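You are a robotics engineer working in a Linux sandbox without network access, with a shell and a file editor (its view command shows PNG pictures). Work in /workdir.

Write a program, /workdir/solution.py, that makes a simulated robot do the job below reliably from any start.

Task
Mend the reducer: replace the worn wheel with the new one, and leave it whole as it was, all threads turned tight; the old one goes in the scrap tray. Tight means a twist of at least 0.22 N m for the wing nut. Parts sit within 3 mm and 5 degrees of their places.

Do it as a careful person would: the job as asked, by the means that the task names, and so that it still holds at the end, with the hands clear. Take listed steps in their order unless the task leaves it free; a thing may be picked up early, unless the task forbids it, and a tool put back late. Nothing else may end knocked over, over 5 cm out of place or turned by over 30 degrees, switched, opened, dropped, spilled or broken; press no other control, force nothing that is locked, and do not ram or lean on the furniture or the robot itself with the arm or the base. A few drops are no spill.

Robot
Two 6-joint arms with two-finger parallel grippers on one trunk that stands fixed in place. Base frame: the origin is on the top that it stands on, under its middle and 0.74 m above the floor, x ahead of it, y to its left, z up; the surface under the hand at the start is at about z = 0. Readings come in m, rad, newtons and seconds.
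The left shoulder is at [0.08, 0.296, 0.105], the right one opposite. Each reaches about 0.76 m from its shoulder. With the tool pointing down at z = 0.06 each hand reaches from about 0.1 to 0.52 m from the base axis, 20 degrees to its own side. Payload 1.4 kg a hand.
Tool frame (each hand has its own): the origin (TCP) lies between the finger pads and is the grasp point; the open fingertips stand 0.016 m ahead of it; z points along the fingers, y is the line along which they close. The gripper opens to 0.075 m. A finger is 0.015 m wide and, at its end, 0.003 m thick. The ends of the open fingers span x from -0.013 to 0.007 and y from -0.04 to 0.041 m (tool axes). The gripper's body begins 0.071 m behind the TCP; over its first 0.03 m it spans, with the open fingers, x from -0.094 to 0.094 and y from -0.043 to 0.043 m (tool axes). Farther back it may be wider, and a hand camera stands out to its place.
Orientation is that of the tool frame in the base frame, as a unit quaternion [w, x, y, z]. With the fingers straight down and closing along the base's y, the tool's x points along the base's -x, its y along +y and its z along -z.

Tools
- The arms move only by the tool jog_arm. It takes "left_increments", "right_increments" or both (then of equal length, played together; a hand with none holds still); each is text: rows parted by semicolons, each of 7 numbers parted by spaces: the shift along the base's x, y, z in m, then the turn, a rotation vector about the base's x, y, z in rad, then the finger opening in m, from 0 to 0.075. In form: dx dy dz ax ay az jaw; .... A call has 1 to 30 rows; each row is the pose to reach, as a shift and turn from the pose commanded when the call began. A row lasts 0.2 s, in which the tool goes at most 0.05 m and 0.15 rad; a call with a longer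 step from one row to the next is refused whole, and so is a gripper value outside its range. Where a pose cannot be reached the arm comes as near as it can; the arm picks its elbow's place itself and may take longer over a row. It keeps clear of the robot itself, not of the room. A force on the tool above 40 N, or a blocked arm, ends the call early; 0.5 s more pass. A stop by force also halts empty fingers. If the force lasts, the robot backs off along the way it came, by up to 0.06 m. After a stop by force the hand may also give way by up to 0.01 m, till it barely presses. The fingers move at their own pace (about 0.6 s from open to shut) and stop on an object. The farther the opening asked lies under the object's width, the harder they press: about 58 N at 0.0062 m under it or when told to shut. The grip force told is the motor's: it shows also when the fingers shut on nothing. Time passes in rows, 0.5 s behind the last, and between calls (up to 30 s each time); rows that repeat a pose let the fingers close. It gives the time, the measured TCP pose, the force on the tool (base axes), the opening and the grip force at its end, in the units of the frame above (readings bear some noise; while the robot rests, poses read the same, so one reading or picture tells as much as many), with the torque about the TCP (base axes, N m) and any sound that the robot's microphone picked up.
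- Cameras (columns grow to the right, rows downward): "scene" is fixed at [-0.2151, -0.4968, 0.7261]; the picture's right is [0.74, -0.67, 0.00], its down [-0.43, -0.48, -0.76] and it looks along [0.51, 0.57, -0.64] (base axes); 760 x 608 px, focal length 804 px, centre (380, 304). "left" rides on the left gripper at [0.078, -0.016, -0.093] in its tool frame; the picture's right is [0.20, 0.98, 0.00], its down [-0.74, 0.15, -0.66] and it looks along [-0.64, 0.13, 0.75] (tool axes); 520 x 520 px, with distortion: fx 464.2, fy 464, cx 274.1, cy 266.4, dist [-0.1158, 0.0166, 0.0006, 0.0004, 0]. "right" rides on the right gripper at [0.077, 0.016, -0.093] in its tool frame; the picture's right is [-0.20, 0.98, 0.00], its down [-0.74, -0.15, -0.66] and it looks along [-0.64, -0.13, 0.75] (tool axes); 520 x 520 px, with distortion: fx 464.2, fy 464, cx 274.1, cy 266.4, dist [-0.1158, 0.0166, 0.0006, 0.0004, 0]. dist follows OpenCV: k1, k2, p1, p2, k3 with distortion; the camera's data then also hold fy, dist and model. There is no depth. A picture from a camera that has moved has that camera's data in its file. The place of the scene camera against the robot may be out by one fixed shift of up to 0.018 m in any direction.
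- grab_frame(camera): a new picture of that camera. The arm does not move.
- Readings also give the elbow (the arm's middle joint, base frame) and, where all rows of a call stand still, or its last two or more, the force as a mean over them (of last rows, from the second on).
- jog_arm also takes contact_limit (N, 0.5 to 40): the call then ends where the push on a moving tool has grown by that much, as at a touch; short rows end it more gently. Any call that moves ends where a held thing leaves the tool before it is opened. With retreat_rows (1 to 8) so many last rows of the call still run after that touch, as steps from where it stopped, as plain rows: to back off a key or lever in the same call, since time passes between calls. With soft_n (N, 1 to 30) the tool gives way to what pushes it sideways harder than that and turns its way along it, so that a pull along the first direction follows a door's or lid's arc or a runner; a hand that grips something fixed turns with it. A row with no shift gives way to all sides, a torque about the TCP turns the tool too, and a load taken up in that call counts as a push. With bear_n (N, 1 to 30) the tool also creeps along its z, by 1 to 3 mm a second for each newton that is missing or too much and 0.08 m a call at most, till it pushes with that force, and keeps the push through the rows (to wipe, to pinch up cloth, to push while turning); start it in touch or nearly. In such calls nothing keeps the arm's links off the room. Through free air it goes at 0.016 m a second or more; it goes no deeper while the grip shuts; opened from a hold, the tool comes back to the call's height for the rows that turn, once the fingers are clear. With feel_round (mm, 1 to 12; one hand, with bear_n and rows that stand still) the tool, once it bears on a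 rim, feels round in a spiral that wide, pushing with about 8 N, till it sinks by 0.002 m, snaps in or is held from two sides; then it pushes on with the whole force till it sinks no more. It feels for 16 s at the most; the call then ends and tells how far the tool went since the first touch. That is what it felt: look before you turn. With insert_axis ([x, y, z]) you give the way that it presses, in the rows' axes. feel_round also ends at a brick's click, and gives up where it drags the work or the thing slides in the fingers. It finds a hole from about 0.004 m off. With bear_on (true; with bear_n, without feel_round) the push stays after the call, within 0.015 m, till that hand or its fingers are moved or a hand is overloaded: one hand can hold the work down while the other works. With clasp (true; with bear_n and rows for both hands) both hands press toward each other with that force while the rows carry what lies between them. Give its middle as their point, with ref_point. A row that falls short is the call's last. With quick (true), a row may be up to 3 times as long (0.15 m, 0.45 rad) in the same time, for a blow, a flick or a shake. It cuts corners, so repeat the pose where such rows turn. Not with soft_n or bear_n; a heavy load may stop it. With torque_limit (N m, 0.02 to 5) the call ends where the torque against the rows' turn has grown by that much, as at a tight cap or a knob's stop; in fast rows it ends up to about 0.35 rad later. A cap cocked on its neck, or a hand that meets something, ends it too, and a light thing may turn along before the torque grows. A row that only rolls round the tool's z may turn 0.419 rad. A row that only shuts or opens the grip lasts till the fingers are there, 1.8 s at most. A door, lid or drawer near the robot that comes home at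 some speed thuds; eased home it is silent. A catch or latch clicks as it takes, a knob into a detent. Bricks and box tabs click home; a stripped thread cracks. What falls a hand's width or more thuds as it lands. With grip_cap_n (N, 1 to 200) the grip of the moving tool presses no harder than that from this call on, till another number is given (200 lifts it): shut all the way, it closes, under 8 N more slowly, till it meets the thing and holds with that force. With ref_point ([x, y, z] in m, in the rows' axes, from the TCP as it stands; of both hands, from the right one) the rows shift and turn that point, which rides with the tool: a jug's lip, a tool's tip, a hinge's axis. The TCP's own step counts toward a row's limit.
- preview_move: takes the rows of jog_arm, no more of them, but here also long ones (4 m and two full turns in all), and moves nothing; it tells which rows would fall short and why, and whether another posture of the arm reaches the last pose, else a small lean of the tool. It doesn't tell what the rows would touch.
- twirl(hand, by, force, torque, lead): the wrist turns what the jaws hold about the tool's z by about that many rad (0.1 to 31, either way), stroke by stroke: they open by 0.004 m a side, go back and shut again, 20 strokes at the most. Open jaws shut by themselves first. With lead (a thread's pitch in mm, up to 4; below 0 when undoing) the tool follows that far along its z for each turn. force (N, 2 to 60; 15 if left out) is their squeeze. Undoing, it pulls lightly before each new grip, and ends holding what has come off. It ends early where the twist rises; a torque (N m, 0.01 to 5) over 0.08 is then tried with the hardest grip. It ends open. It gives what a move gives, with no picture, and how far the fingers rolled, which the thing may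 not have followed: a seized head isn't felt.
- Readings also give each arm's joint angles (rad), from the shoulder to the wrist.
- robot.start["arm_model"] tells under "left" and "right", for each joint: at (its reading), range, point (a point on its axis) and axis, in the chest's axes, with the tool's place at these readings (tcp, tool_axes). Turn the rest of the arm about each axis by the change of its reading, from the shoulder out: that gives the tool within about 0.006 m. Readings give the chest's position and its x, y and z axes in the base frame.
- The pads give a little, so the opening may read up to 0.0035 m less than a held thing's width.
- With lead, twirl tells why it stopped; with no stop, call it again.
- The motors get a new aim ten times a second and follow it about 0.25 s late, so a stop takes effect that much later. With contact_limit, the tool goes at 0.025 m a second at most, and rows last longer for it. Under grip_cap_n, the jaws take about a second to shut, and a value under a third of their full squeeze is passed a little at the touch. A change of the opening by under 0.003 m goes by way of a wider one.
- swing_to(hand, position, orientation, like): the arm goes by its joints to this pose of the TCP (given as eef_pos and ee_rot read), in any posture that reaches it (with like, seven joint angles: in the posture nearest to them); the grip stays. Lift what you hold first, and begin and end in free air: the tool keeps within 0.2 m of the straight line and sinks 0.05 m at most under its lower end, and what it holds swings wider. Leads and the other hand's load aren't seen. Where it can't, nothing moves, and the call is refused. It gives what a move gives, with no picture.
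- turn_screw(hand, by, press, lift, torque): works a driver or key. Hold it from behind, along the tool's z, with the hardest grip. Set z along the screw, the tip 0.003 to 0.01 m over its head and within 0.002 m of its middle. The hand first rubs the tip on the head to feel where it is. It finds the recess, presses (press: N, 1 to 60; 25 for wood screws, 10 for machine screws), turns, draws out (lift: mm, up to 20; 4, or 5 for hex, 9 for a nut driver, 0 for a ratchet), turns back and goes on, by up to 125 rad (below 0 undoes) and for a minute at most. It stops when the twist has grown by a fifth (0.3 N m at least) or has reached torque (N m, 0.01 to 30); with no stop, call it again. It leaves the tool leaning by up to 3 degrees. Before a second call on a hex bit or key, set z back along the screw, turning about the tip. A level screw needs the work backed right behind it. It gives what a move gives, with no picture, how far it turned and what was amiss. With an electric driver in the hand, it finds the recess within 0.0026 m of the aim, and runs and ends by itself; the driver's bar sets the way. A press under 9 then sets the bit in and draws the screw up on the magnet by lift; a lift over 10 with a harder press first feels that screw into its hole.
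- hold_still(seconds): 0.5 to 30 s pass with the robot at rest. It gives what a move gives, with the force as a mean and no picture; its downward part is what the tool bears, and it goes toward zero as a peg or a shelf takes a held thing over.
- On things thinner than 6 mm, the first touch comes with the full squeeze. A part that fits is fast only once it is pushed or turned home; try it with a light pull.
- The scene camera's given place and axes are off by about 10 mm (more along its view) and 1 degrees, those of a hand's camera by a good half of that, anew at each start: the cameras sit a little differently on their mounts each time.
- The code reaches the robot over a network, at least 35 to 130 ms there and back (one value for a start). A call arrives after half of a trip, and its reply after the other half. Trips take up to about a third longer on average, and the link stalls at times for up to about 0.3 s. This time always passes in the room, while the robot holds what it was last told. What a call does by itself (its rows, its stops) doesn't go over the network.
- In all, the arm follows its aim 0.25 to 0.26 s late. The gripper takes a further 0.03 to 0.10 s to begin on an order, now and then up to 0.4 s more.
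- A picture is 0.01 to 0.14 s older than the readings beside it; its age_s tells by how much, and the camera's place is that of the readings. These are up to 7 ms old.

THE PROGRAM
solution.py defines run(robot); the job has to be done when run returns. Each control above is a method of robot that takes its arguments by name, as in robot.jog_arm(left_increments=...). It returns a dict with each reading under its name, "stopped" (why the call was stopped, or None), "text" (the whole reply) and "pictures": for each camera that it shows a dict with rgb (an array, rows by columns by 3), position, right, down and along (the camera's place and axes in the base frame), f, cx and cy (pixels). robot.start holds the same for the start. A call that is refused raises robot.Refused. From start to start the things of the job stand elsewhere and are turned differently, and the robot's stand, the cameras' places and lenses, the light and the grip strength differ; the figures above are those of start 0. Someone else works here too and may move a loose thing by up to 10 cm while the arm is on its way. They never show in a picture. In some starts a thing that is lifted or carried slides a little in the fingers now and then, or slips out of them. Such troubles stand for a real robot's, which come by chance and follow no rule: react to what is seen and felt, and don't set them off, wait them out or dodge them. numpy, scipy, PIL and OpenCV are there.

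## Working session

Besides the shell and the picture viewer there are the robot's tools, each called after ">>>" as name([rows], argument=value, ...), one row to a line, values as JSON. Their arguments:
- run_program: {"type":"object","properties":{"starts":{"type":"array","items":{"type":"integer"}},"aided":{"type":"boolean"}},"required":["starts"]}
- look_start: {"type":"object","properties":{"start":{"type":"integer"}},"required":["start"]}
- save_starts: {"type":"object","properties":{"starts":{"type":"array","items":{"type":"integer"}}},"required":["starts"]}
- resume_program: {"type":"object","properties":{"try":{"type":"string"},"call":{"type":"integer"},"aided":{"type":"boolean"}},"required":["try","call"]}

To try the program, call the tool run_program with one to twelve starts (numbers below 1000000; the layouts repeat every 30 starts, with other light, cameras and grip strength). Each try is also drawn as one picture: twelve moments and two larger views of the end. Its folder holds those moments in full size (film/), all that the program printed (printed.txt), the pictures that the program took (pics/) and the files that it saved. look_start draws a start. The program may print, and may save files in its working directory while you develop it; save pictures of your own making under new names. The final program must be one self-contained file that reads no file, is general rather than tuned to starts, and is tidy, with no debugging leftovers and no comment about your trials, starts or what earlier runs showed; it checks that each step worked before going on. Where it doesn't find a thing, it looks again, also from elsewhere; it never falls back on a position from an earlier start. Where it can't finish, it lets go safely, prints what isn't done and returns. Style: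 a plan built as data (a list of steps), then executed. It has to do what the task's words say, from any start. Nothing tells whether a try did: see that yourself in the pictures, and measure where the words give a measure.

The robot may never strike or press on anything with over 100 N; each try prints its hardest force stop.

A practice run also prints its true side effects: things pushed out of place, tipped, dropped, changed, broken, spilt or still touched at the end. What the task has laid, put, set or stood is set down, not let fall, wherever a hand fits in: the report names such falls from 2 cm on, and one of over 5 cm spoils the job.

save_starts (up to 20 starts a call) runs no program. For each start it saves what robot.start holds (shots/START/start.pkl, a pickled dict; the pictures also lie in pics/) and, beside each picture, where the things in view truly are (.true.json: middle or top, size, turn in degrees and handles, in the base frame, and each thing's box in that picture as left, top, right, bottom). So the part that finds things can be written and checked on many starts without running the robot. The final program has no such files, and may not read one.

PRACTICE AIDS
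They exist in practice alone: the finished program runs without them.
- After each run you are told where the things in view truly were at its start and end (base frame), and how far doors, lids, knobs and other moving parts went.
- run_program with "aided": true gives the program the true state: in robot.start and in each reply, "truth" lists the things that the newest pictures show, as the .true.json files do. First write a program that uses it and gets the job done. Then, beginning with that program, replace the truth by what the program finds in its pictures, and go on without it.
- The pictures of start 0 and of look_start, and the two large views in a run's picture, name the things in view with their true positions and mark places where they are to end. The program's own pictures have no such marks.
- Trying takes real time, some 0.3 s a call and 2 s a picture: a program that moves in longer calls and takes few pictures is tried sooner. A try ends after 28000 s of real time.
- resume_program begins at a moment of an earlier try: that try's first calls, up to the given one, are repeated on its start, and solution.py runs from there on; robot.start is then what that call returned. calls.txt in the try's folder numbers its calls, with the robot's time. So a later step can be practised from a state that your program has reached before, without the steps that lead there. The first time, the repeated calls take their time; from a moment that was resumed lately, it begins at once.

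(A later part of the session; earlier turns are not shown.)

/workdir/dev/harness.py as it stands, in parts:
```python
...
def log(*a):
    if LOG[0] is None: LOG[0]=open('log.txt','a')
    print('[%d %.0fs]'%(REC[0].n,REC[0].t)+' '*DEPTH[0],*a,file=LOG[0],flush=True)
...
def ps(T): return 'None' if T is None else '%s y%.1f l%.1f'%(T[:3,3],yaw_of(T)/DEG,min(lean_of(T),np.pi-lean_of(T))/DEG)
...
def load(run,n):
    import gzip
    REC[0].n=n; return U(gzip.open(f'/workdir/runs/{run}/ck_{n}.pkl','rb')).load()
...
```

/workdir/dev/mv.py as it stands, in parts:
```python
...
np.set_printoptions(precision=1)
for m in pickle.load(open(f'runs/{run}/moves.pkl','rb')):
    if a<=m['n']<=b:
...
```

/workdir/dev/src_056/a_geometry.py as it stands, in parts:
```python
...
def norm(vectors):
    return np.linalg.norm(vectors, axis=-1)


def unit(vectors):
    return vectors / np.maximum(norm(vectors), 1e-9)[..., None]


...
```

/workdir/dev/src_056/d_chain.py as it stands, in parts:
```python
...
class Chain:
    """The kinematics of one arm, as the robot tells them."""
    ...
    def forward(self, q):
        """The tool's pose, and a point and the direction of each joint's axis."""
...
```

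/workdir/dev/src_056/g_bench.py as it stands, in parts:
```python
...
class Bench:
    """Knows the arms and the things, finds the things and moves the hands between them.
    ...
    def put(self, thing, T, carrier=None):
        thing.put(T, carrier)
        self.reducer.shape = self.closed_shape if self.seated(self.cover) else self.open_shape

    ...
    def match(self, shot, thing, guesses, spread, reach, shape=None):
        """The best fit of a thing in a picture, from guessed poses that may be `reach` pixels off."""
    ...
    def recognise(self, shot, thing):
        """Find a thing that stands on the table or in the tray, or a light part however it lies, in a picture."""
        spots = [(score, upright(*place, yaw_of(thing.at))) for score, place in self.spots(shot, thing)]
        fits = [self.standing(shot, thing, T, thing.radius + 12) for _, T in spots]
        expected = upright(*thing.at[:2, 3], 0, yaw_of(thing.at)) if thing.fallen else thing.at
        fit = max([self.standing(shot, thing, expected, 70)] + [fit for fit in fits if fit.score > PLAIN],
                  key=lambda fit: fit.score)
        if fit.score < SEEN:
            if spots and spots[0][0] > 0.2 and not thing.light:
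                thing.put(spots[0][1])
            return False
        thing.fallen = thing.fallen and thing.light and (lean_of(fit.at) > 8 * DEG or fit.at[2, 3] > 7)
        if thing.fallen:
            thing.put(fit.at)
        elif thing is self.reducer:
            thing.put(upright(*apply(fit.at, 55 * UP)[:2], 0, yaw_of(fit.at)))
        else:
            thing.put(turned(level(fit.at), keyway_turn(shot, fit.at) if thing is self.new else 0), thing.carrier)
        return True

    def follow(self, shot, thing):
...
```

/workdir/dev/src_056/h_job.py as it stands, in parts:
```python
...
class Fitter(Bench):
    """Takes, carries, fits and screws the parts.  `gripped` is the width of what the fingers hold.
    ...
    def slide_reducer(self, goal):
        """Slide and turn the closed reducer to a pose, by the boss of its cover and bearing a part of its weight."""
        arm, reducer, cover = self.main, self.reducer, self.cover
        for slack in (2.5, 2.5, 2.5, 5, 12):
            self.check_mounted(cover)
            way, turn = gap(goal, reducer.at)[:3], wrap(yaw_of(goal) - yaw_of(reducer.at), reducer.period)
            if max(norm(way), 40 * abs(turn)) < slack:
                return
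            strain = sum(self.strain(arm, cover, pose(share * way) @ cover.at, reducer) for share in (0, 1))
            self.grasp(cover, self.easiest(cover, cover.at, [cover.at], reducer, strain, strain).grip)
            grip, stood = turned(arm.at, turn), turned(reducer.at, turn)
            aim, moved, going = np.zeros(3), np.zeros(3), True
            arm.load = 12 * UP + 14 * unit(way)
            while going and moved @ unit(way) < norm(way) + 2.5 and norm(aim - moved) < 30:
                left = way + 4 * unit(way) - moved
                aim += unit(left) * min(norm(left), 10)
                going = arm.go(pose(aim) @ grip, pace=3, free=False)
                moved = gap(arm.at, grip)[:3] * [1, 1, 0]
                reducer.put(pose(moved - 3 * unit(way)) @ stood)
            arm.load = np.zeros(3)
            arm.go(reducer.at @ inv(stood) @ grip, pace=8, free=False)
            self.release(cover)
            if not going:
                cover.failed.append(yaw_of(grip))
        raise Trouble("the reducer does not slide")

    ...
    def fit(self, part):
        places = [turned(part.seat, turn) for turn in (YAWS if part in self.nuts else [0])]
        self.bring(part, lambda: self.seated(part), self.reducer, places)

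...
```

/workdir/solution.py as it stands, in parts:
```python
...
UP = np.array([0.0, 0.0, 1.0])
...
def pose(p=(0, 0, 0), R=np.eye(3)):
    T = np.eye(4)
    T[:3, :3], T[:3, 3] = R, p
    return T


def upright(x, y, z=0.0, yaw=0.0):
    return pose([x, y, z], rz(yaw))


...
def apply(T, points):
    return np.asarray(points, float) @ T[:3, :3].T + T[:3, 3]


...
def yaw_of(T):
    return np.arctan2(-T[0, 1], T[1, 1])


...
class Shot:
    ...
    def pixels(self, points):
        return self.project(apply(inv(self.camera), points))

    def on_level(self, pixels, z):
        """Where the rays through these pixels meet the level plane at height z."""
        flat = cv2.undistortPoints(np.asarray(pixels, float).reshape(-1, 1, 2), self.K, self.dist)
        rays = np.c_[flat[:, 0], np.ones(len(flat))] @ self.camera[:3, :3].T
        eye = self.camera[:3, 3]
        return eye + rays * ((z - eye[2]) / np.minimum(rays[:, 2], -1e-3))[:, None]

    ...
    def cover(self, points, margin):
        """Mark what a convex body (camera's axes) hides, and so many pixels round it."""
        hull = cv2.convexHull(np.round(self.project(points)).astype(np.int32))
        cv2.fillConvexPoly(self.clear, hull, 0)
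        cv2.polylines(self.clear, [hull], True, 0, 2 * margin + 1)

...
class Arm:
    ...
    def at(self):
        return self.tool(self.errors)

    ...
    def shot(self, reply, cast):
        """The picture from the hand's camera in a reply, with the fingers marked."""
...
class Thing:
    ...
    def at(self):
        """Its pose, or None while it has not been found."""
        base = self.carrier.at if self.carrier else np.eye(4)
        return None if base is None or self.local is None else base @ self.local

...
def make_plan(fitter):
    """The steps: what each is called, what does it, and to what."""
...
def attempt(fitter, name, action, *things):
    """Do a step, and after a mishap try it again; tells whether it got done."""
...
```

```bash
cd /workdir; cmp solution.py dev/final_056.py && echo same; python3 - <<'E'
import glob,re,numpy as np
zs=[];cont=[]
for f in sorted(glob.glob('runs/0[3-5]*_start*/log.txt')):
    last=None
    for l in open(f):
        m=re.search(r'recognise True sc (\S+) .*scrap tray \[([^\]]*)\].*?(?:TRUE \[([^\]]*)\])?[^T]*$',l)
        if m:
            p=[float(x) for x in m[2].split()]; t=re.search(r'TRUE \[([^\]]*)\]',l)
            last=p; zs.append((p[2],f[5:17],max(map(float,m[1].split('/'))),np.round(np.array(p[:2])-[float(x) for x in t[1].split()][:2],1) if t else None))
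        m=re.search(r'let_go +worn wheel \[([^\]]*)\]',l)
        if m and last:
            p=[float(x) for x in m[1].split()]
            if np.hypot(p[0]-last[0],p[1]-last[1])<20: cont.append((p[2],last[2]))
z=np.array([a[0] for a in zs]); print(len(z),np.percentile(z,[0,1,5,25,50,75,95,99,100]).round(1))
for a in sorted(zs,key=lambda a:-abs(a[0]))[:8]: print(a)
c=np.array(cont); print(len(c),'contact z',np.percentile(c[:,0],[0,5,50,95,100]).round(1),'minus tray z',np.percentile(c[:,0]-c[:,1],[0,5,50,95,100]).round(1),np.corrcoef(c.T)[0,1])
E
for f in $(grep -l slide_reducer runs/0[3-5]*/log.txt); do echo $f; awk '/===== 17/{p=1} /===== 18/{p=0} p' $f | grep -E "slide_reducer|on_peg|! " | sed -E 's/sc [0-9./]+ n[0-9]+//' | cut -c1-150; done | head -70
```

```text
same
429 [-6.  -5.  -4.  -2.3 -0.9  0.7  2.1  2.6  6.8]
(6.8, '034_start220', 0.82, array([-12.6,  -5.6]))
(-6.0, '046_start319', 0.74, array([-20.3, -11.7]))
(-5.9, '046_start319', 0.73, array([-20.5, -11.2]))
(-5.5, '046_start319', 0.76, array([-19.4, -10.9]))
(-5.3, '034_start222', 0.63, array([-19.9, -15.7]))
(-5.0, '034_start229', 0.73, array([-22.1, -11.5]))
(-5.0, '034_start229', 0.74, array([-21.8, -10.7]))
(-5.0, '041_start328', 0.82, array([ 2. , -5.1]))
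107 contact z [0.  0.8 3.8 7.7 8. ] minus tray z [2.7 3.6 4.5 5.9 6.6] 0.9456075010229728
runs/030_start153/log.txt
runs/030_start161/log.txt
runs/031_start183/log.txt
runs/032_start191/log.txt
runs/032_start213/log.txt
runs/033_start191/log.txt
[780 1169s] slide_reducer  12.00 ...
[782 1172s]  on_peg True  cover [179.  135.3  48. ] y-3.4 l0.0 TRUE [188 136 48] y-94.0 l0
[799 1194s]  ! jog_arm: left hand out of reach, approached as far as the arm can: row 2 (row 2: the arm would meet the robot's body; short by 0.005 m 
[804 1201s]  on_peg True  cover [165.2 186.2  47.9] y-13.4 l0.0 TRUE [175 186 48] y-104.0 l0
[821 1224s]  on_peg True  cover [162.1 200.1  48. ] y-12.8 l0.0 TRUE [172 201 48] y-103.0 l0
[821 1224s] slide_reducer 
runs/033_start213/log.txt
[774 1105s] slide_reducer  12.00 ...
[776 1108s]  on_peg True  cover [187.  137.3  48. ] y0.9 l0.0 TRUE [200 132 48] y-90.0 l0
[797 1135s]  on_peg True  cover [156.4 152.9  47.8] y1.1 l0.0 TRUE [171 149 48] y-90.0 l0
[797 1135s] slide_reducer 
runs/034_start221/log.txt
[543 829s] slide_reducer  12.00 ...
[545 832s]  on_peg True  cover [183.2 139.3  48. ] y-1.0 l0.0 TRUE [192 140 48] y-91.0 l0
[559 851s]  ! jog_arm: left hand out of reach, approached as far as the arm can: row 2 (row 2: the arm would meet the robot's body; short by 0.003 m a
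[564 858s]  on_peg True  cover [168.7 180.6  47.8] y-2.6 l0.0 TRUE [179 181 48] y-93.0 l0
[580 881s]  on_peg True  cover [162.4 199.6  48. ] y-3.0 l0.0 TRUE [172 201 48] y-93.0 l0
[580 881s] slide_reducer 
runs/038_start273/log.txt
[586 819s] slide_reducer  12.00 ...
[588 822s]  on_peg True  cover [189.4 143.1  48. ] y1.0 l0.0 TRUE [202 139 48] y-90.0 l0
[609 848s]  on_peg True  cover [158.  153.6  47.7] y2.5 l0.0 TRUE [173 150 48] y-88.0 l0
[609 848s] slide_reducer 
runs/038_start281/log.txt
[594 823s] slide_reducer  12.00 ...
[596 826s]  on_peg True  cover [185.2 135.9  47.9] y-0.2 l0.0 TRUE [194 138 48] y-90.0 l0
[613 846s]  ! jog_arm: left hand out of reach, approached as far as the arm can: row 4 (row 4: the arm would meet the robot's body; short by 0.004 m a
[618 853s]  on_peg True  cover [169.3 180.9  47.7] y-2.2 l0.0 TRUE [179 182 48] y-93.0 l0
[636 876s]  on_peg True  cover [164.  200.3  47.9] y-2.4 l0.0 TRUE [173 202 48] y-92.0 l0
[636 876s] slide_reducer 
runs/049_start161/log.txt
[629 873s] slide_reducer  [160.8 199.3   0. ] y0.2 l0.0 ...
[631 877s]  on_peg True  cover [206.8 155.4  48.1] y-3.0 l0.0 TRUE [215 157 48] y-93.0 l0
[647 897s]  ! jog_arm: left hand out of reach, approached as far as the arm can: row 3 (row 3: the arm would meet the robot's body; short by 0.005 m a
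[652 904s]  on_peg True  cover [179.2 180.9  47.6] y0.7 l0.0 TRUE [189 182 48] y-89.0 l0
[678 936s]  on_peg True  cover [162.2 198.4  47.9] y0.7 l0.0 TRUE [172 200 48] y-89.0 l0
[678 936s] slide_reducer 
runs/049_start191/log.txt
[629 895s] slide_reducer  [160.5 199.5   0. ] y0.2 l0.0 ...
[631 898s]  on_peg True  cover [178.9 136.6  47.9] y-1.0 l0.0 TRUE [189 137 48] y-91.0 l0
[648 919s]  ! jog_arm: left hand out of reach, approached as far as the arm can: row 2 (row 2: the arm would meet the robot's body; short by 0.006 m a
[653 925s]  on_peg True  cover [166.8 187.2  47.9] y-9.8 l0.0 TRUE [177 187 48] y-100.0 l0
[668 943s]  ! jog_arm: left hand out of reach, approached as far as the arm can: row 2 (row 2: the arm would meet the robot's body; short by 0.003 m a
[673 951s]  on_peg True  cover [172.  194.8  47.9] y-2.2 l0.0 TRUE [182 195 48] y-92.0 l0
[686 966s]  ! jog_arm: left hand out of reach, approached as far as the arm can: row 3 (row 3: the arm would meet the robot's body; short by 0.004 m a
[691 973s]  on_peg True  cover [165.4 197.6  47.9] y1.1 l0.0 TRUE [177 198 48] y-89.0 l0
[709 995s]  on_peg True  cover [154.7 199.4  47.9] y0.4 l0.0 TRUE [165 200 48] y-90.0 l0
[709 995s] slide_reducer 
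runs/049_start393/log.txt
[625 911s] slide_reducer  [156.4 153.6   0. ] y1.1 l0.0 ...
[627 914s]  on_peg True  cover [191.2 143.   48. ] y3.2 l0.0 TRUE [204 139 48] y-88.0 l0
[649 942s]  on_peg True  cover [156.8 152.2  47.7] y2.4 l0.0 TRUE [172 149 48] y-89.0 l0
[649 942s] slide_reducer 
runs/049_start401/log.txt
[600 856s] slide_reducer  [160.5 199.2   0. ] y0.2 l0.0 ...
[602 859s]  on_peg True  cover [177.4 134.1  48. ] y-0.2 l0.0 TRUE [187 135 48] y-90.0 l0
[620 880s]  ! jog_arm: left hand out of reach, approached as far as the arm can: row 1 (row 1: the arm would meet the robot's body; short by 0.003 m a
[625 887s]  on_peg True  cover [165.4 187.1  47.8] y-8.5 l0.0 TRUE [175 188 48] y-99.0 l0
[639 902s]  ! jog_arm: left hand out of reach, approached as far as the arm can: row 2 (row 2: the arm would meet the robot's body; short by 0.004 m a
[644 910s]  on_peg True  cover [171.1 196.2  48. ] y-0.1 l0.0 TRUE [180 197 48] y-90.0 l0
[666 934s]  on_peg True  cover [161.2 198.1  47.9] y1.6 l0.0 TRUE [171 200 48] y-88.0 l0
[666 934s] slide_reducer 
```

```bash
cd /workdir && cat > dev/slide2.py <<'E'
# hand displacement at each step of every slide, against the reducer's measured displacement
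import sys,glob,re,pickle,numpy as np
exec(''.join(open(f).read() for f in sorted(glob.glob('src/[a-e]*.py'))))
np.set_printoptions(precision=1,suppress=True,linewidth=220)
st=pickle.load(open(sorted(glob.glob('shots/*/start.pkl'))[0],'rb')); ch={s:Chain(st,s) for s in('left','right')}
for r in sys.argv[1:]:
  for d in sorted(glob.glob('runs/'+r.replace('_','_start'))):
    M=pickle.load(open(d+'/moves.pkl','rb')); goal=None; prev=None; n0=None; print(d)
    for l in open(d+'/log.txt'):
        m=re.match(r'\[(\d+) ',l)
        if not m: continue
        n=int(m[1])
        if (m:=re.search(r'slide_reducer +\[([^\]]*)\]',l)): goal=np.array(m[1].split(),float)[:2]; prev=None; n0=None; print(' goal',goal)
        elif re.search(r'slide_reducer *$',l): goal=None
        elif goal is not None and re.search(r'\] +shut ',l): n0=n; bar=''
        elif goal is not None and 'out of reach' in l: bar=' BARRED'
        elif goal is not None and (m:=re.search(r'on_peg True.*cover \[([^\]]*)\] y(\S+)',l)):
            p=np.array(m[1].split(),float)[:2]
            if prev is not None and n0:
                ms=[x for x in M if n0<x['n']<n]; c=ch[ms[0]['side']]; p0=c.forward(ms[0]['q0'])[0][:3,3]
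                u=unit(goal-prev); B=np.array([u,[-u[1],u[0]]]); k=sum(x['weight']>0 for x in ms)
                h=[B@(c.forward(x['q'])[0][:2,3]-p0[:2]) for x in ms[:k+1]]
                print('  way %.1f'%norm(goal-prev),'hand',np.array([x[0] for x in h[:-1]]),'side %.1f'%h[-2][1],'eased',h[-1],'reducer',B@(p-prev),'yaw',m[2],'left %.1f'%norm(goal-p)+bar)
            prev=p
E
python3 dev/slide2.py 049_161 049_191 049_393 049_401
```

```text
runs/049_start161
 goal [205.8 154.3]
  way 63.6 hand [ 3.4  6.6 20.9 21.6 31.4 43.  55.2 67.9] side 2.0 eased [64.2  2.5] reducer [64.   1.3] yaw -2.1 left 1.3
 goal [160.8 199.3]
  way 63.6 hand [ 6.9 15.6 23.7 30.7 39.5 41.8] side 0.5 eased [39.  -0.3] reducer [37.6  0.6] yaw 0.7 left 26.0 BARRED
  way 26.0 hand [ 6.4 21.3 29.  29.  29.1 29.1 29.1 29.1 29.1 29.1] side 1.2 eased [24.3  1.1] reducer [24.4 -0.4] yaw 0.7 left 1.7
runs/049_start191
 goal [180.5 134.5]
  way 68.1 hand [ 4.4 11.4 27.2 38.2 39.7 57.  66.5 67.  75.7] side -1.4 eased [72.1 -1.2] reducer [71.8 -1.3] yaw -2.4 left 3.9
  way 3.9 hand [ 5.3 11.4] side 0.2 eased [ 7.3 -0.6] reducer [9.1 0.1] yaw -2.4 left 5.2
  way 5.2 hand [6.2 8.6] side -1.0 eased [ 4.5 -1.3] reducer [ 4.9 -0.6] yaw -1.0 left 0.7
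 goal [160.5 199.5]
  way 65.5 hand [ 5.9 20.1 28.9 42.  48.8 58.3 58.3] side -0.3 eased [54.4 -0.9] reducer [52.  -2.6] yaw -9.8 left 13.8 BARRED
  way 13.8 hand [ 7.6 10.3 10.6] side -4.7 eased [ 6.3 -5.9] reducer [ 4.4 -8.1] yaw -2.2 left 12.4 BARRED
  way 12.4 hand [10.7 10.9] side 0.3 eased [ 7.6 -0.8] reducer [ 7.2 -0.1] yaw 1.1 left 5.3 BARRED
  way 5.3 hand [15.7] side 4.0 eased [12.2  4. ] reducer [10.6  2.2] yaw 0.4 left 5.8
runs/049_start393
 goal [191.4 143.6]
  way 36.4 hand [ 5.9  9.8 32.5 34.1 47.6] side 1.5 eased [43.6 -0.1] reducer [42.1 -0.6] yaw 1.2 left 5.7
  way 5.7 hand [9.6] side 1.3 eased [ 5.9 -0. ] reducer [6.8 1.3] yaw 2.8 left 1.7
 goal [156.4 153.6]
  way 36.4 hand [ 5.3 18.4 29.  36.1 38.9 41.6] side 2.1 eased [36.9  1.5] reducer [35.6  1.2] yaw 2.4 left 1.5
runs/049_start401
 goal [180.5 134.2]
  way 68.1 hand [ 5.3 18.3 20.9 35.3 45.8 49.4 58.5 72.5] side -3.0 eased [69.1 -3.6] reducer [68.3 -2.5] yaw -0.2 left 2.5
 goal [160.5 199.2]
  way 67.3 hand [ 8.4 19.8 33.8 37.2 52.5 60.2 60.2] side 0.1 eased [56.6 -0.6] reducer [54.3 -1.7] yaw -8.5 left 13.1 BARRED
  way 13.1 hand [ 8.3 11.  11.3] side -5.0 eased [ 7.5 -6.6] reducer [ 6.3 -8.7] yaw -0.1 left 11.0 BARRED
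  way 11.0 hand [13.8 13.6 13.8 14.2] side 1.1 eased [10.5  0.1] reducer [10.   0.9] yaw 1.6 left 1.3
```

```bash
cd /workdir && python3 - <<'E'
def sub(f,a,b):
    s=open(f).read(); assert s.count(a)==1,(f,a,s.count(a)); open(f,'w').write(s.replace(a,b))
H,G='src/h_job.py','src/g_bench.py'
sub(H,'''        """Slide and turn the closed reducer to a pose, by the boss of its cover and bearing a part of its weight."""
''','''        """Slide and turn the closed reducer to a pose, by the boss of its cover and bearing a part of its weight.
        The hand trails its aim, so a grip with room beyond the goal is preferred."""
''')
sub(H,"for slack in (2.5, 2.5, 2.5, 5, 12):","for slack in (2, 2, 2, 2.5, 2.5, 2.5, 5, 12):")
sub(H,'''            strain = sum(self.strain(arm, cover, pose(share * way) @ cover.at, reducer) for share in (0, 1))
''','''            here, there, beyond = (self.strain(arm, cover, pose(shift) @ cover.at, reducer)
                                   for shift in (0 * way, way, way + 15 * unit(way)))
            strain = here + there + 4 * np.isinf(beyond)
''')
sub(H,'''            arm.load = 12 * UP + 14 * unit(way)
            while going and moved @ unit(way) < norm(way) + 2.5 and norm(aim - moved) < 30:
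                left = way + 4 * unit(way) - moved
                aim += unit(left) * min(norm(left), 10)
''','''            arm.load = 12 * UP
            while going and moved @ unit(way) < norm(way) + 2 and norm(aim - moved) < 35:
                left = way + 5 * unit(way) - moved
                aim += unit(left) * min(0.4 * norm(left), 10)
''')
sub(G,'''            thing.put(upright(*apply(fit.at, 55 * UP)[:2], 0, yaw_of(fit.at)))
''','''            thing.put(upright(*apply(fit.at, 55 * UP)[:2], 0, yaw_of(fit.at)))
        elif thing is self.tray:
            rim = shot.on_level(shot.pixels(apply(fit.at, 35 * UP)), 35 + np.clip(fit.at[2, 3], -5, 5))[0]
            thing.put(upright(*rim - 35 * UP, yaw_of(fit.at)))
''')
E
cat > dev/t_slide.py <<'E'
_st=Bench.standing
def standing(s,shot,thing,T,reach):
    f=_st(s,shot,thing,T,reach)
    if thing is s.tray: log('trayfit %.2f n%d'%(f.score,f.count),ps(f.at))
    return f
Bench.standing=standing
def main(robot):
    job=Fitter(robot); JOB[0]=job; plan=make_plan(job)
    def do(ks):
        for k in ks:
            log('=====',k,plan[k][0])
            if not attempt(job,*plan[k]): print('GAVE UP'); return
    do(range(5)); do(range(5,10) if job.home is None else (17,18))
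    print('end: call %d'%robot.n)
E
./mk.sh "$(cat dev/t_slide.py)"; grep -n "def ps" solution.py
```

```text
2155:def ps(T): return 'None' if T is None else '%s y%.1f l%.1f'%(T[:3,3],yaw_of(T)/DEG,min(lean_of(T),np.pi-lean_of(T))/DEG)
```

>>> run_program(starts=[494,491,191,401,161,461,393,453], aided=true)

```text
start 494: the program ran to its end; ended at 454 s after 307 calls; force stops 0; side effects: none; picture: runs/059_start494/film.png
truly, at the start (base frame, m): keyed shaft middle [0.22, 0.05, 0.047], turned -180.0 degrees; new wheel middle [0.078, -0.078, 0.016], turned -171.0 degrees; side cover middle [0.22, 0.05, 0.061], turned -90.0 degrees; wing nut middle [0.18, 0.09, 0.069], turned -90.0 degrees; wing nut middle [0.26, 0.01, 0.069], turned -90.0 degrees; scrap tray top [0.247, -0.281, 0.004], turned -61.0 degrees; scrap tray middle [0.247, -0.281, 0.018], turned -61.0 degrees; leaflet middle [0.451, 0.134, 0.133], turned -91.0 degrees; reducer housing middle [0.227, 0.04, 0.036], turned -90.0 degrees
truly, at the end (base frame, m): keyed shaft middle [0.22, 0.05, 0.047], turned -180.0 degrees; new wheel middle [0.078, -0.078, 0.016], turned -171.0 degrees; steel spacer middle [0.233, 0.47, 0.006], turned 0.0 degrees; side cover middle [0.23, 0.203, 0.013], turned -70.0 degrees; wing nut middle [0.291, 0.322, 0.011], turned -110.0 degrees; wing nut middle [0.214, 0.387, 0.011], turned 39.0 degrees; worn wheel middle [0.251, -0.28, 0.02], turned 109.0 degrees; scrap tray top [0.247, -0.281, 0.004], turned -61.0 degrees; scrap tray middle [0.247, -0.281, 0.018], turned -61.0 degrees; leaflet middle [0.451, 0.134, 0.133], turned -91.0 degrees; reducer housing middle [0.227, 0.041, 0.036], turned -90.0 degrees
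end: call 307

start 491: the program ran to its end; ended at 2274 s after 2413 calls; force stops 0; side effects: none; picture: runs/059_start491/film.png
truly, at the start (base frame, m): keyed shaft middle [0.17, 0.2, 0.047], turned -180.0 degrees; new wheel middle [0.141, 0.01, 0.016], turned -69.0 degrees; side cover middle [0.17, 0.2, 0.061], turned -90.0 degrees; wing nut middle [0.13, 0.24, 0.069], turned -90.0 degrees; wing nut middle [0.21, 0.16, 0.069], turned -90.0 degrees; scrap tray top [0.289, -0.135, 0.004], turned -74.0 degrees; leaflet middle [0.406, 0.234, 0.133], turned -100.0 degrees; reducer housing middle [0.177, 0.19, 0.036], turned -90.0 degrees; scrap tray middle [0.289, -0.135, 0.018], turned -74.0 degrees
truly, at the end (base frame, m): keyed shaft middle [0.197, 0.175, 0.047], turned -179.0 degrees; new wheel middle [0.141, 0.01, 0.016], turned -69.0 degrees; side cover middle [0.198, 0.175, 0.061], turned -89.0 degrees; wing nut middle [0.157, 0.214, 0.069], turned -88.0 degrees; wing nut middle [0.238, 0.136, 0.069], turned -88.0 degrees; scrap tray top [0.289, -0.135, 0.004], turned -74.0 degrees; reducer housing middle [0.205, 0.166, 0.036], turned -89.0 degrees; leaflet middle [0.406, 0.234, 0.133], turned -100.0 degrees; scrap tray middle [0.289, -0.135, 0.018], turned -74.0 degrees
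make room to turn the wing nuts: the reducer does not slide
make room to turn the wing nuts: the reducer does not slide
make room to turn the wing nuts: the reducer does not slide
leave the reducer where it stood: the reducer does not slide
leave the reducer where it stood: the reducer does not slide
leave the reducer where it stood: the reducer does not slide
leave the reducer where it stood: the reducer does not slide
leave the reducer where it stood: the reducer does not slide
leave the reducer where it stood: the reducer does not slide
leave the reducer where it stood: the reducer does not slide
leave the reducer where it stood: the reducer does not slide
leave the reducer where it stood: the reducer does not slide
GAVE UP
end: call 2413

start 191: the program ran to its end; ended at 2610 s after 2834 calls; force stops 0; side effects: none; picture: runs/059_start191/film.png
truly, at the start (base frame, m): keyed shaft middle [0.17, 0.2, 0.047], turned -180.0 degrees; new wheel middle [0.141, 0.01, 0.016], turned -69.0 degrees; side cover middle [0.17, 0.2, 0.061], turned -90.0 degrees; wing nut middle [0.13, 0.24, 0.069], turned -90.0 degrees; wing nut middle [0.21, 0.16, 0.069], turned -90.0 degrees; scrap tray top [0.289, -0.135, 0.004], turned -74.0 degrees; leaflet middle [0.406, 0.234, 0.133], turned -100.0 degrees; reducer housing middle [0.177, 0.19, 0.036], turned -90.0 degrees; scrap tray middle [0.289, -0.135, 0.018], turned -74.0 degrees
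truly, at the end (base frame, m): keyed shaft middle [0.2, 0.17, 0.047], turned 180.0 degrees; new wheel middle [0.141, 0.01, 0.016], turned -69.0 degrees; side cover middle [0.2, 0.17, 0.061], turned -90.0 degrees; wing nut middle [0.159, 0.21, 0.069], turned -89.0 degrees; wing nut middle [0.24, 0.13, 0.069], turned -89.0 degrees; scrap tray top [0.289, -0.135, 0.004], turned -74.0 degrees; reducer housing middle [0.207, 0.16, 0.036], turned -90.0 degrees; leaflet middle [0.406, 0.234, 0.133], turned -100.0 degrees; scrap tray middle [0.289, -0.135, 0.018], turned -74.0 degrees
make room to turn the wing nuts: the reducer does not slide
make room to turn the wing nuts: the reducer does not slide
make room to turn the wing nuts: the reducer does not slide
make room to turn the wing nuts: the reducer does not slide
make room to turn the wing nuts: the reducer does not slide
leave the reducer where it stood: the reducer does not slide
leave the reducer where it stood: the reducer does not slide
leave the reducer where it stood: the reducer does not slide
leave the reducer where it stood: the reducer does not slide
leave the reducer where it stood: the reducer does not slide
leave the reducer where it stood: the reducer does not slide
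leave the reducer where it stood: the reducer does not slide
leave the reducer where it stood: the reducer does not slide
leave the reducer where it stood: the reducer does not slide
GAVE UP
end: call 2834

start 401: the program ran to its end; ended at 1466 s after 1632 calls; force stops 1, the hardest at 40 N; side effects: none; picture: runs/059_start401/film.png
truly, at the start (base frame, m): keyed shaft middle [0.17, 0.2, 0.047], turned -180.0 degrees; new wheel middle [0.141, 0.01, 0.016], turned -69.0 degrees; side cover middle [0.17, 0.2, 0.061], turned -90.0 degrees; wing nut middle [0.13, 0.24, 0.069], turned -90.0 degrees; wing nut middle [0.21, 0.16, 0.069], turned -90.0 degrees; scrap tray top [0.289, -0.135, 0.004], turned -74.0 degrees; leaflet middle [0.406, 0.234, 0.133], turned -100.0 degrees; reducer housing middle [0.177, 0.19, 0.036], turned -90.0 degrees; scrap tray middle [0.289, -0.135, 0.018], turned -74.0 degrees
truly, at the end (base frame, m): keyed shaft middle [0.177, 0.196, 0.047], turned -177.0 degrees; new wheel middle [0.141, 0.01, 0.016], turned -69.0 degrees; side cover middle [0.177, 0.196, 0.061], turned -87.0 degrees; wing nut middle [0.136, 0.233, 0.069], turned -87.0 degrees; wing nut middle [0.219, 0.158, 0.069], turned -87.0 degrees; leaflet middle [0.406, 0.234, 0.133], turned -100.0 degrees; reducer housing middle [0.185, 0.186, 0.036], turned -87.0 degrees; scrap tray middle [0.289, -0.135, 0.018], turned -74.0 degrees
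make room to turn the wing nuts: the reducer does not slide
make room to turn the wing nuts: the reducer does not slide
leave the reducer where it stood: the reducer does not slide
leave the reducer where it stood: the reducer does not slide
leave the reducer where it stood: the reducer does not slide
leave the reducer where it stood: the left hand does not get to its place
leave the reducer where it stood: the left hand does not get to its place
leave the reducer where it stood: the left arm was stopped: stopped in row 2 (left hand): the force on the tool passed its limit at 40 N (the readings are from after the stop); the commanded pose is now the measured one
leave the reducer where it stood: the left hand does not get to its place
end: call 1632

start 161: the program ran to its end; ended at 2672 s after 2818 calls; force stops 0; side effects: none; picture: runs/059_start161/film.png
truly, at the start (base frame, m): keyed shaft middle [0.17, 0.2, 0.047], turned -180.0 degrees; new wheel middle [0.141, 0.01, 0.016], turned -69.0 degrees; side cover middle [0.17, 0.2, 0.061], turned -90.0 degrees; wing nut middle [0.13, 0.24, 0.069], turned -90.0 degrees; wing nut middle [0.21, 0.16, 0.069], turned -90.0 degrees; scrap tray top [0.289, -0.135, 0.004], turned -74.0 degrees; leaflet middle [0.406, 0.234, 0.133], turned -100.0 degrees; reducer housing middle [0.177, 0.19, 0.036], turned -90.0 degrees; scrap tray middle [0.289, -0.135, 0.018], turned -74.0 degrees
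truly, at the end (base frame, m): keyed shaft middle [0.197, 0.173, 0.047], turned -180.0 degrees; new wheel middle [0.141, 0.01, 0.016], turned -69.0 degrees; side cover middle [0.197, 0.173, 0.061], turned -89.0 degrees; wing nut middle [0.156, 0.212, 0.069], turned -89.0 degrees; wing nut middle [0.237, 0.133, 0.069], turned -89.0 degrees; reducer housing middle [0.204, 0.163, 0.036], turned -89.0 degrees; leaflet middle [0.406, 0.234, 0.133], turned -100.0 degrees; scrap tray middle [0.289, -0.135, 0.018], turned -74.0 degrees
make room to turn the wing nuts: the reducer does not slide
make room to turn the wing nuts: the reducer does not slide
make room to turn the wing nuts: the reducer does not slide
make room to turn the wing nuts: the reducer does not slide
make room to turn the wing nuts: the reducer does not slide
leave the reducer where it stood: the reducer does not slide
leave the reducer where it stood: the reducer does not slide
leave the reducer where it stood: the reducer does not slide
leave the reducer where it stood: the reducer does not slide
leave the reducer where it stood: the reducer does not slide
leave the reducer where it stood: the reducer does not slide
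leave the reducer where it stood: the reducer does not slide
leave the reducer where it stood: the reducer does not slide
leave the reducer where it stood: the reducer does not slide
GAVE UP
end: call 2818

start 461: the program ran to its end; ended at 1398 s after 1558 calls; force stops 2, the hardest at 40 N; side effects: none; picture: runs/059_start461/film.png
truly, at the start (base frame, m): keyed shaft middle [0.17, 0.2, 0.047], turned -180.0 degrees; new wheel middle [0.141, 0.01, 0.016], turned -69.0 degrees; side cover middle [0.17, 0.2, 0.061], turned -90.0 degrees; wing nut middle [0.13, 0.24, 0.069], turned -90.0 degrees; wing nut middle [0.21, 0.16, 0.069], turned -90.0 degrees; scrap tray top [0.289, -0.135, 0.004], turned -74.0 degrees; leaflet middle [0.406, 0.234, 0.133], turned -100.0 degrees; reducer housing middle [0.177, 0.19, 0.036], turned -90.0 degrees; scrap tray middle [0.289, -0.135, 0.018], turned -74.0 degrees
truly, at the end (base frame, m): keyed shaft middle [0.169, 0.196, 0.047], turned -179.0 degrees; new wheel middle [0.141, 0.01, 0.016], turned -69.0 degrees; side cover middle [0.169, 0.196, 0.061], turned -89.0 degrees; wing nut middle [0.129, 0.235, 0.069], turned -88.0 degrees; wing nut middle [0.21, 0.156, 0.069], turned -88.0 degrees; scrap tray top [0.289, -0.135, 0.004], turned -74.0 degrees; leaflet middle [0.406, 0.234, 0.133], turned -100.0 degrees; reducer housing middle [0.177, 0.186, 0.036], turned -89.0 degrees; scrap tray middle [0.289, -0.135, 0.018], turned -74.0 degrees
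make room to turn the wing nuts: the reducer does not slide
make room to turn the wing nuts: the reducer does not slide
leave the reducer where it stood: the reducer does not slide
leave the reducer where it stood: the reducer does not slide
leave the reducer where it stood: the left arm was stopped: stopped in row 2 (left hand): the force on the tool passed its limit at 40 N (the readings are from after the stop); the commanded pose is now the measured one
leave the reducer where it stood: the reducer does not slide
leave the reducer where it stood: the reducer does not slide
leave the reducer where it stood: the left arm was stopped: stopped in row 2 (left hand): the force on the tool passed its limit at 40 N (the readings are from after the stop); the commanded pose is now the measured one
end: call 1558

start 393: the program ran to its end; ended at 471 s after 455 calls; force stops 0; side effects: none; picture: runs/059_start393/film.png
truly, at the start (base frame, m): keyed shaft middle [0.17, 0.15, 0.047], turned -180.0 degrees; new wheel middle [0.247, 0.01, 0.016], turned 159.0 degrees; side cover middle [0.17, 0.15, 0.061], turned -90.0 degrees; wing nut middle [0.13, 0.19, 0.069], turned -90.0 degrees; wing nut middle [0.21, 0.11, 0.069], turned -90.0 degrees; scrap tray top [0.225, -0.121, 0.004], turned -98.0 degrees; reducer housing middle [0.177, 0.14, 0.036], turned -90.0 degrees; leaflet middle [0.456, 0.088, 0.133], turned -87.0 degrees; scrap tray middle [0.225, -0.121, 0.018], turned -98.0 degrees
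truly, at the end (base frame, m): keyed shaft middle [0.176, 0.146, 0.047], turned -170.0 degrees; new wheel middle [0.247, 0.01, 0.016], turned 159.0 degrees; side cover middle [0.176, 0.146, 0.061], turned -80.0 degrees; wing nut middle [0.13, 0.178, 0.069], turned -80.0 degrees; wing nut middle [0.222, 0.113, 0.069], turned -80.0 degrees; scrap tray top [0.225, -0.121, 0.004], turned -98.0 degrees; reducer housing middle [0.185, 0.137, 0.036], turned -80.0 degrees; scrap tray middle [0.225, -0.121, 0.018], turned -98.0 degrees; leaflet middle [0.456, 0.088, 0.133], turned -87.0 degrees
make room to turn the wing nuts: the reducer does not slide
end: call 455

start 453: the program ran to its end; ended at 467 s after 482 calls; force stops 0; side effects: none; picture: runs/059_start453/film.png
truly, at the start (base frame, m): keyed shaft middle [0.17, 0.15, 0.047], turned -180.0 degrees; new wheel middle [0.247, 0.01, 0.016], turned 159.0 degrees; side cover middle [0.17, 0.15, 0.061], turned -90.0 degrees; wing nut middle [0.13, 0.19, 0.069], turned -90.0 degrees; wing nut middle [0.21, 0.11, 0.069], turned -90.0 degrees; scrap tray top [0.225, -0.121, 0.004], turned -98.0 degrees; reducer housing middle [0.177, 0.14, 0.036], turned -90.0 degrees; leaflet middle [0.456, 0.088, 0.133], turned -87.0 degrees; scrap tray middle [0.225, -0.121, 0.018], turned -98.0 degrees
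truly, at the end (base frame, m): keyed shaft middle [0.174, 0.148, 0.047], turned -169.0 degrees; new wheel middle [0.247, 0.01, 0.016], turned 159.0 degrees; side cover middle [0.174, 0.148, 0.061], turned -79.0 degrees; wing nut middle [0.127, 0.18, 0.069], turned -79.0 degrees; wing nut middle [0.22, 0.116, 0.069], turned -79.0 degrees; reducer housing middle [0.182, 0.14, 0.036], turned -79.0 degrees; scrap tray middle [0.225, -0.121, 0.018], turned -98.0 degrees; leaflet middle [0.456, 0.088, 0.133], turned -87.0 degrees
make room to turn the wing nuts: the reducer does not slide
end: call 482
```

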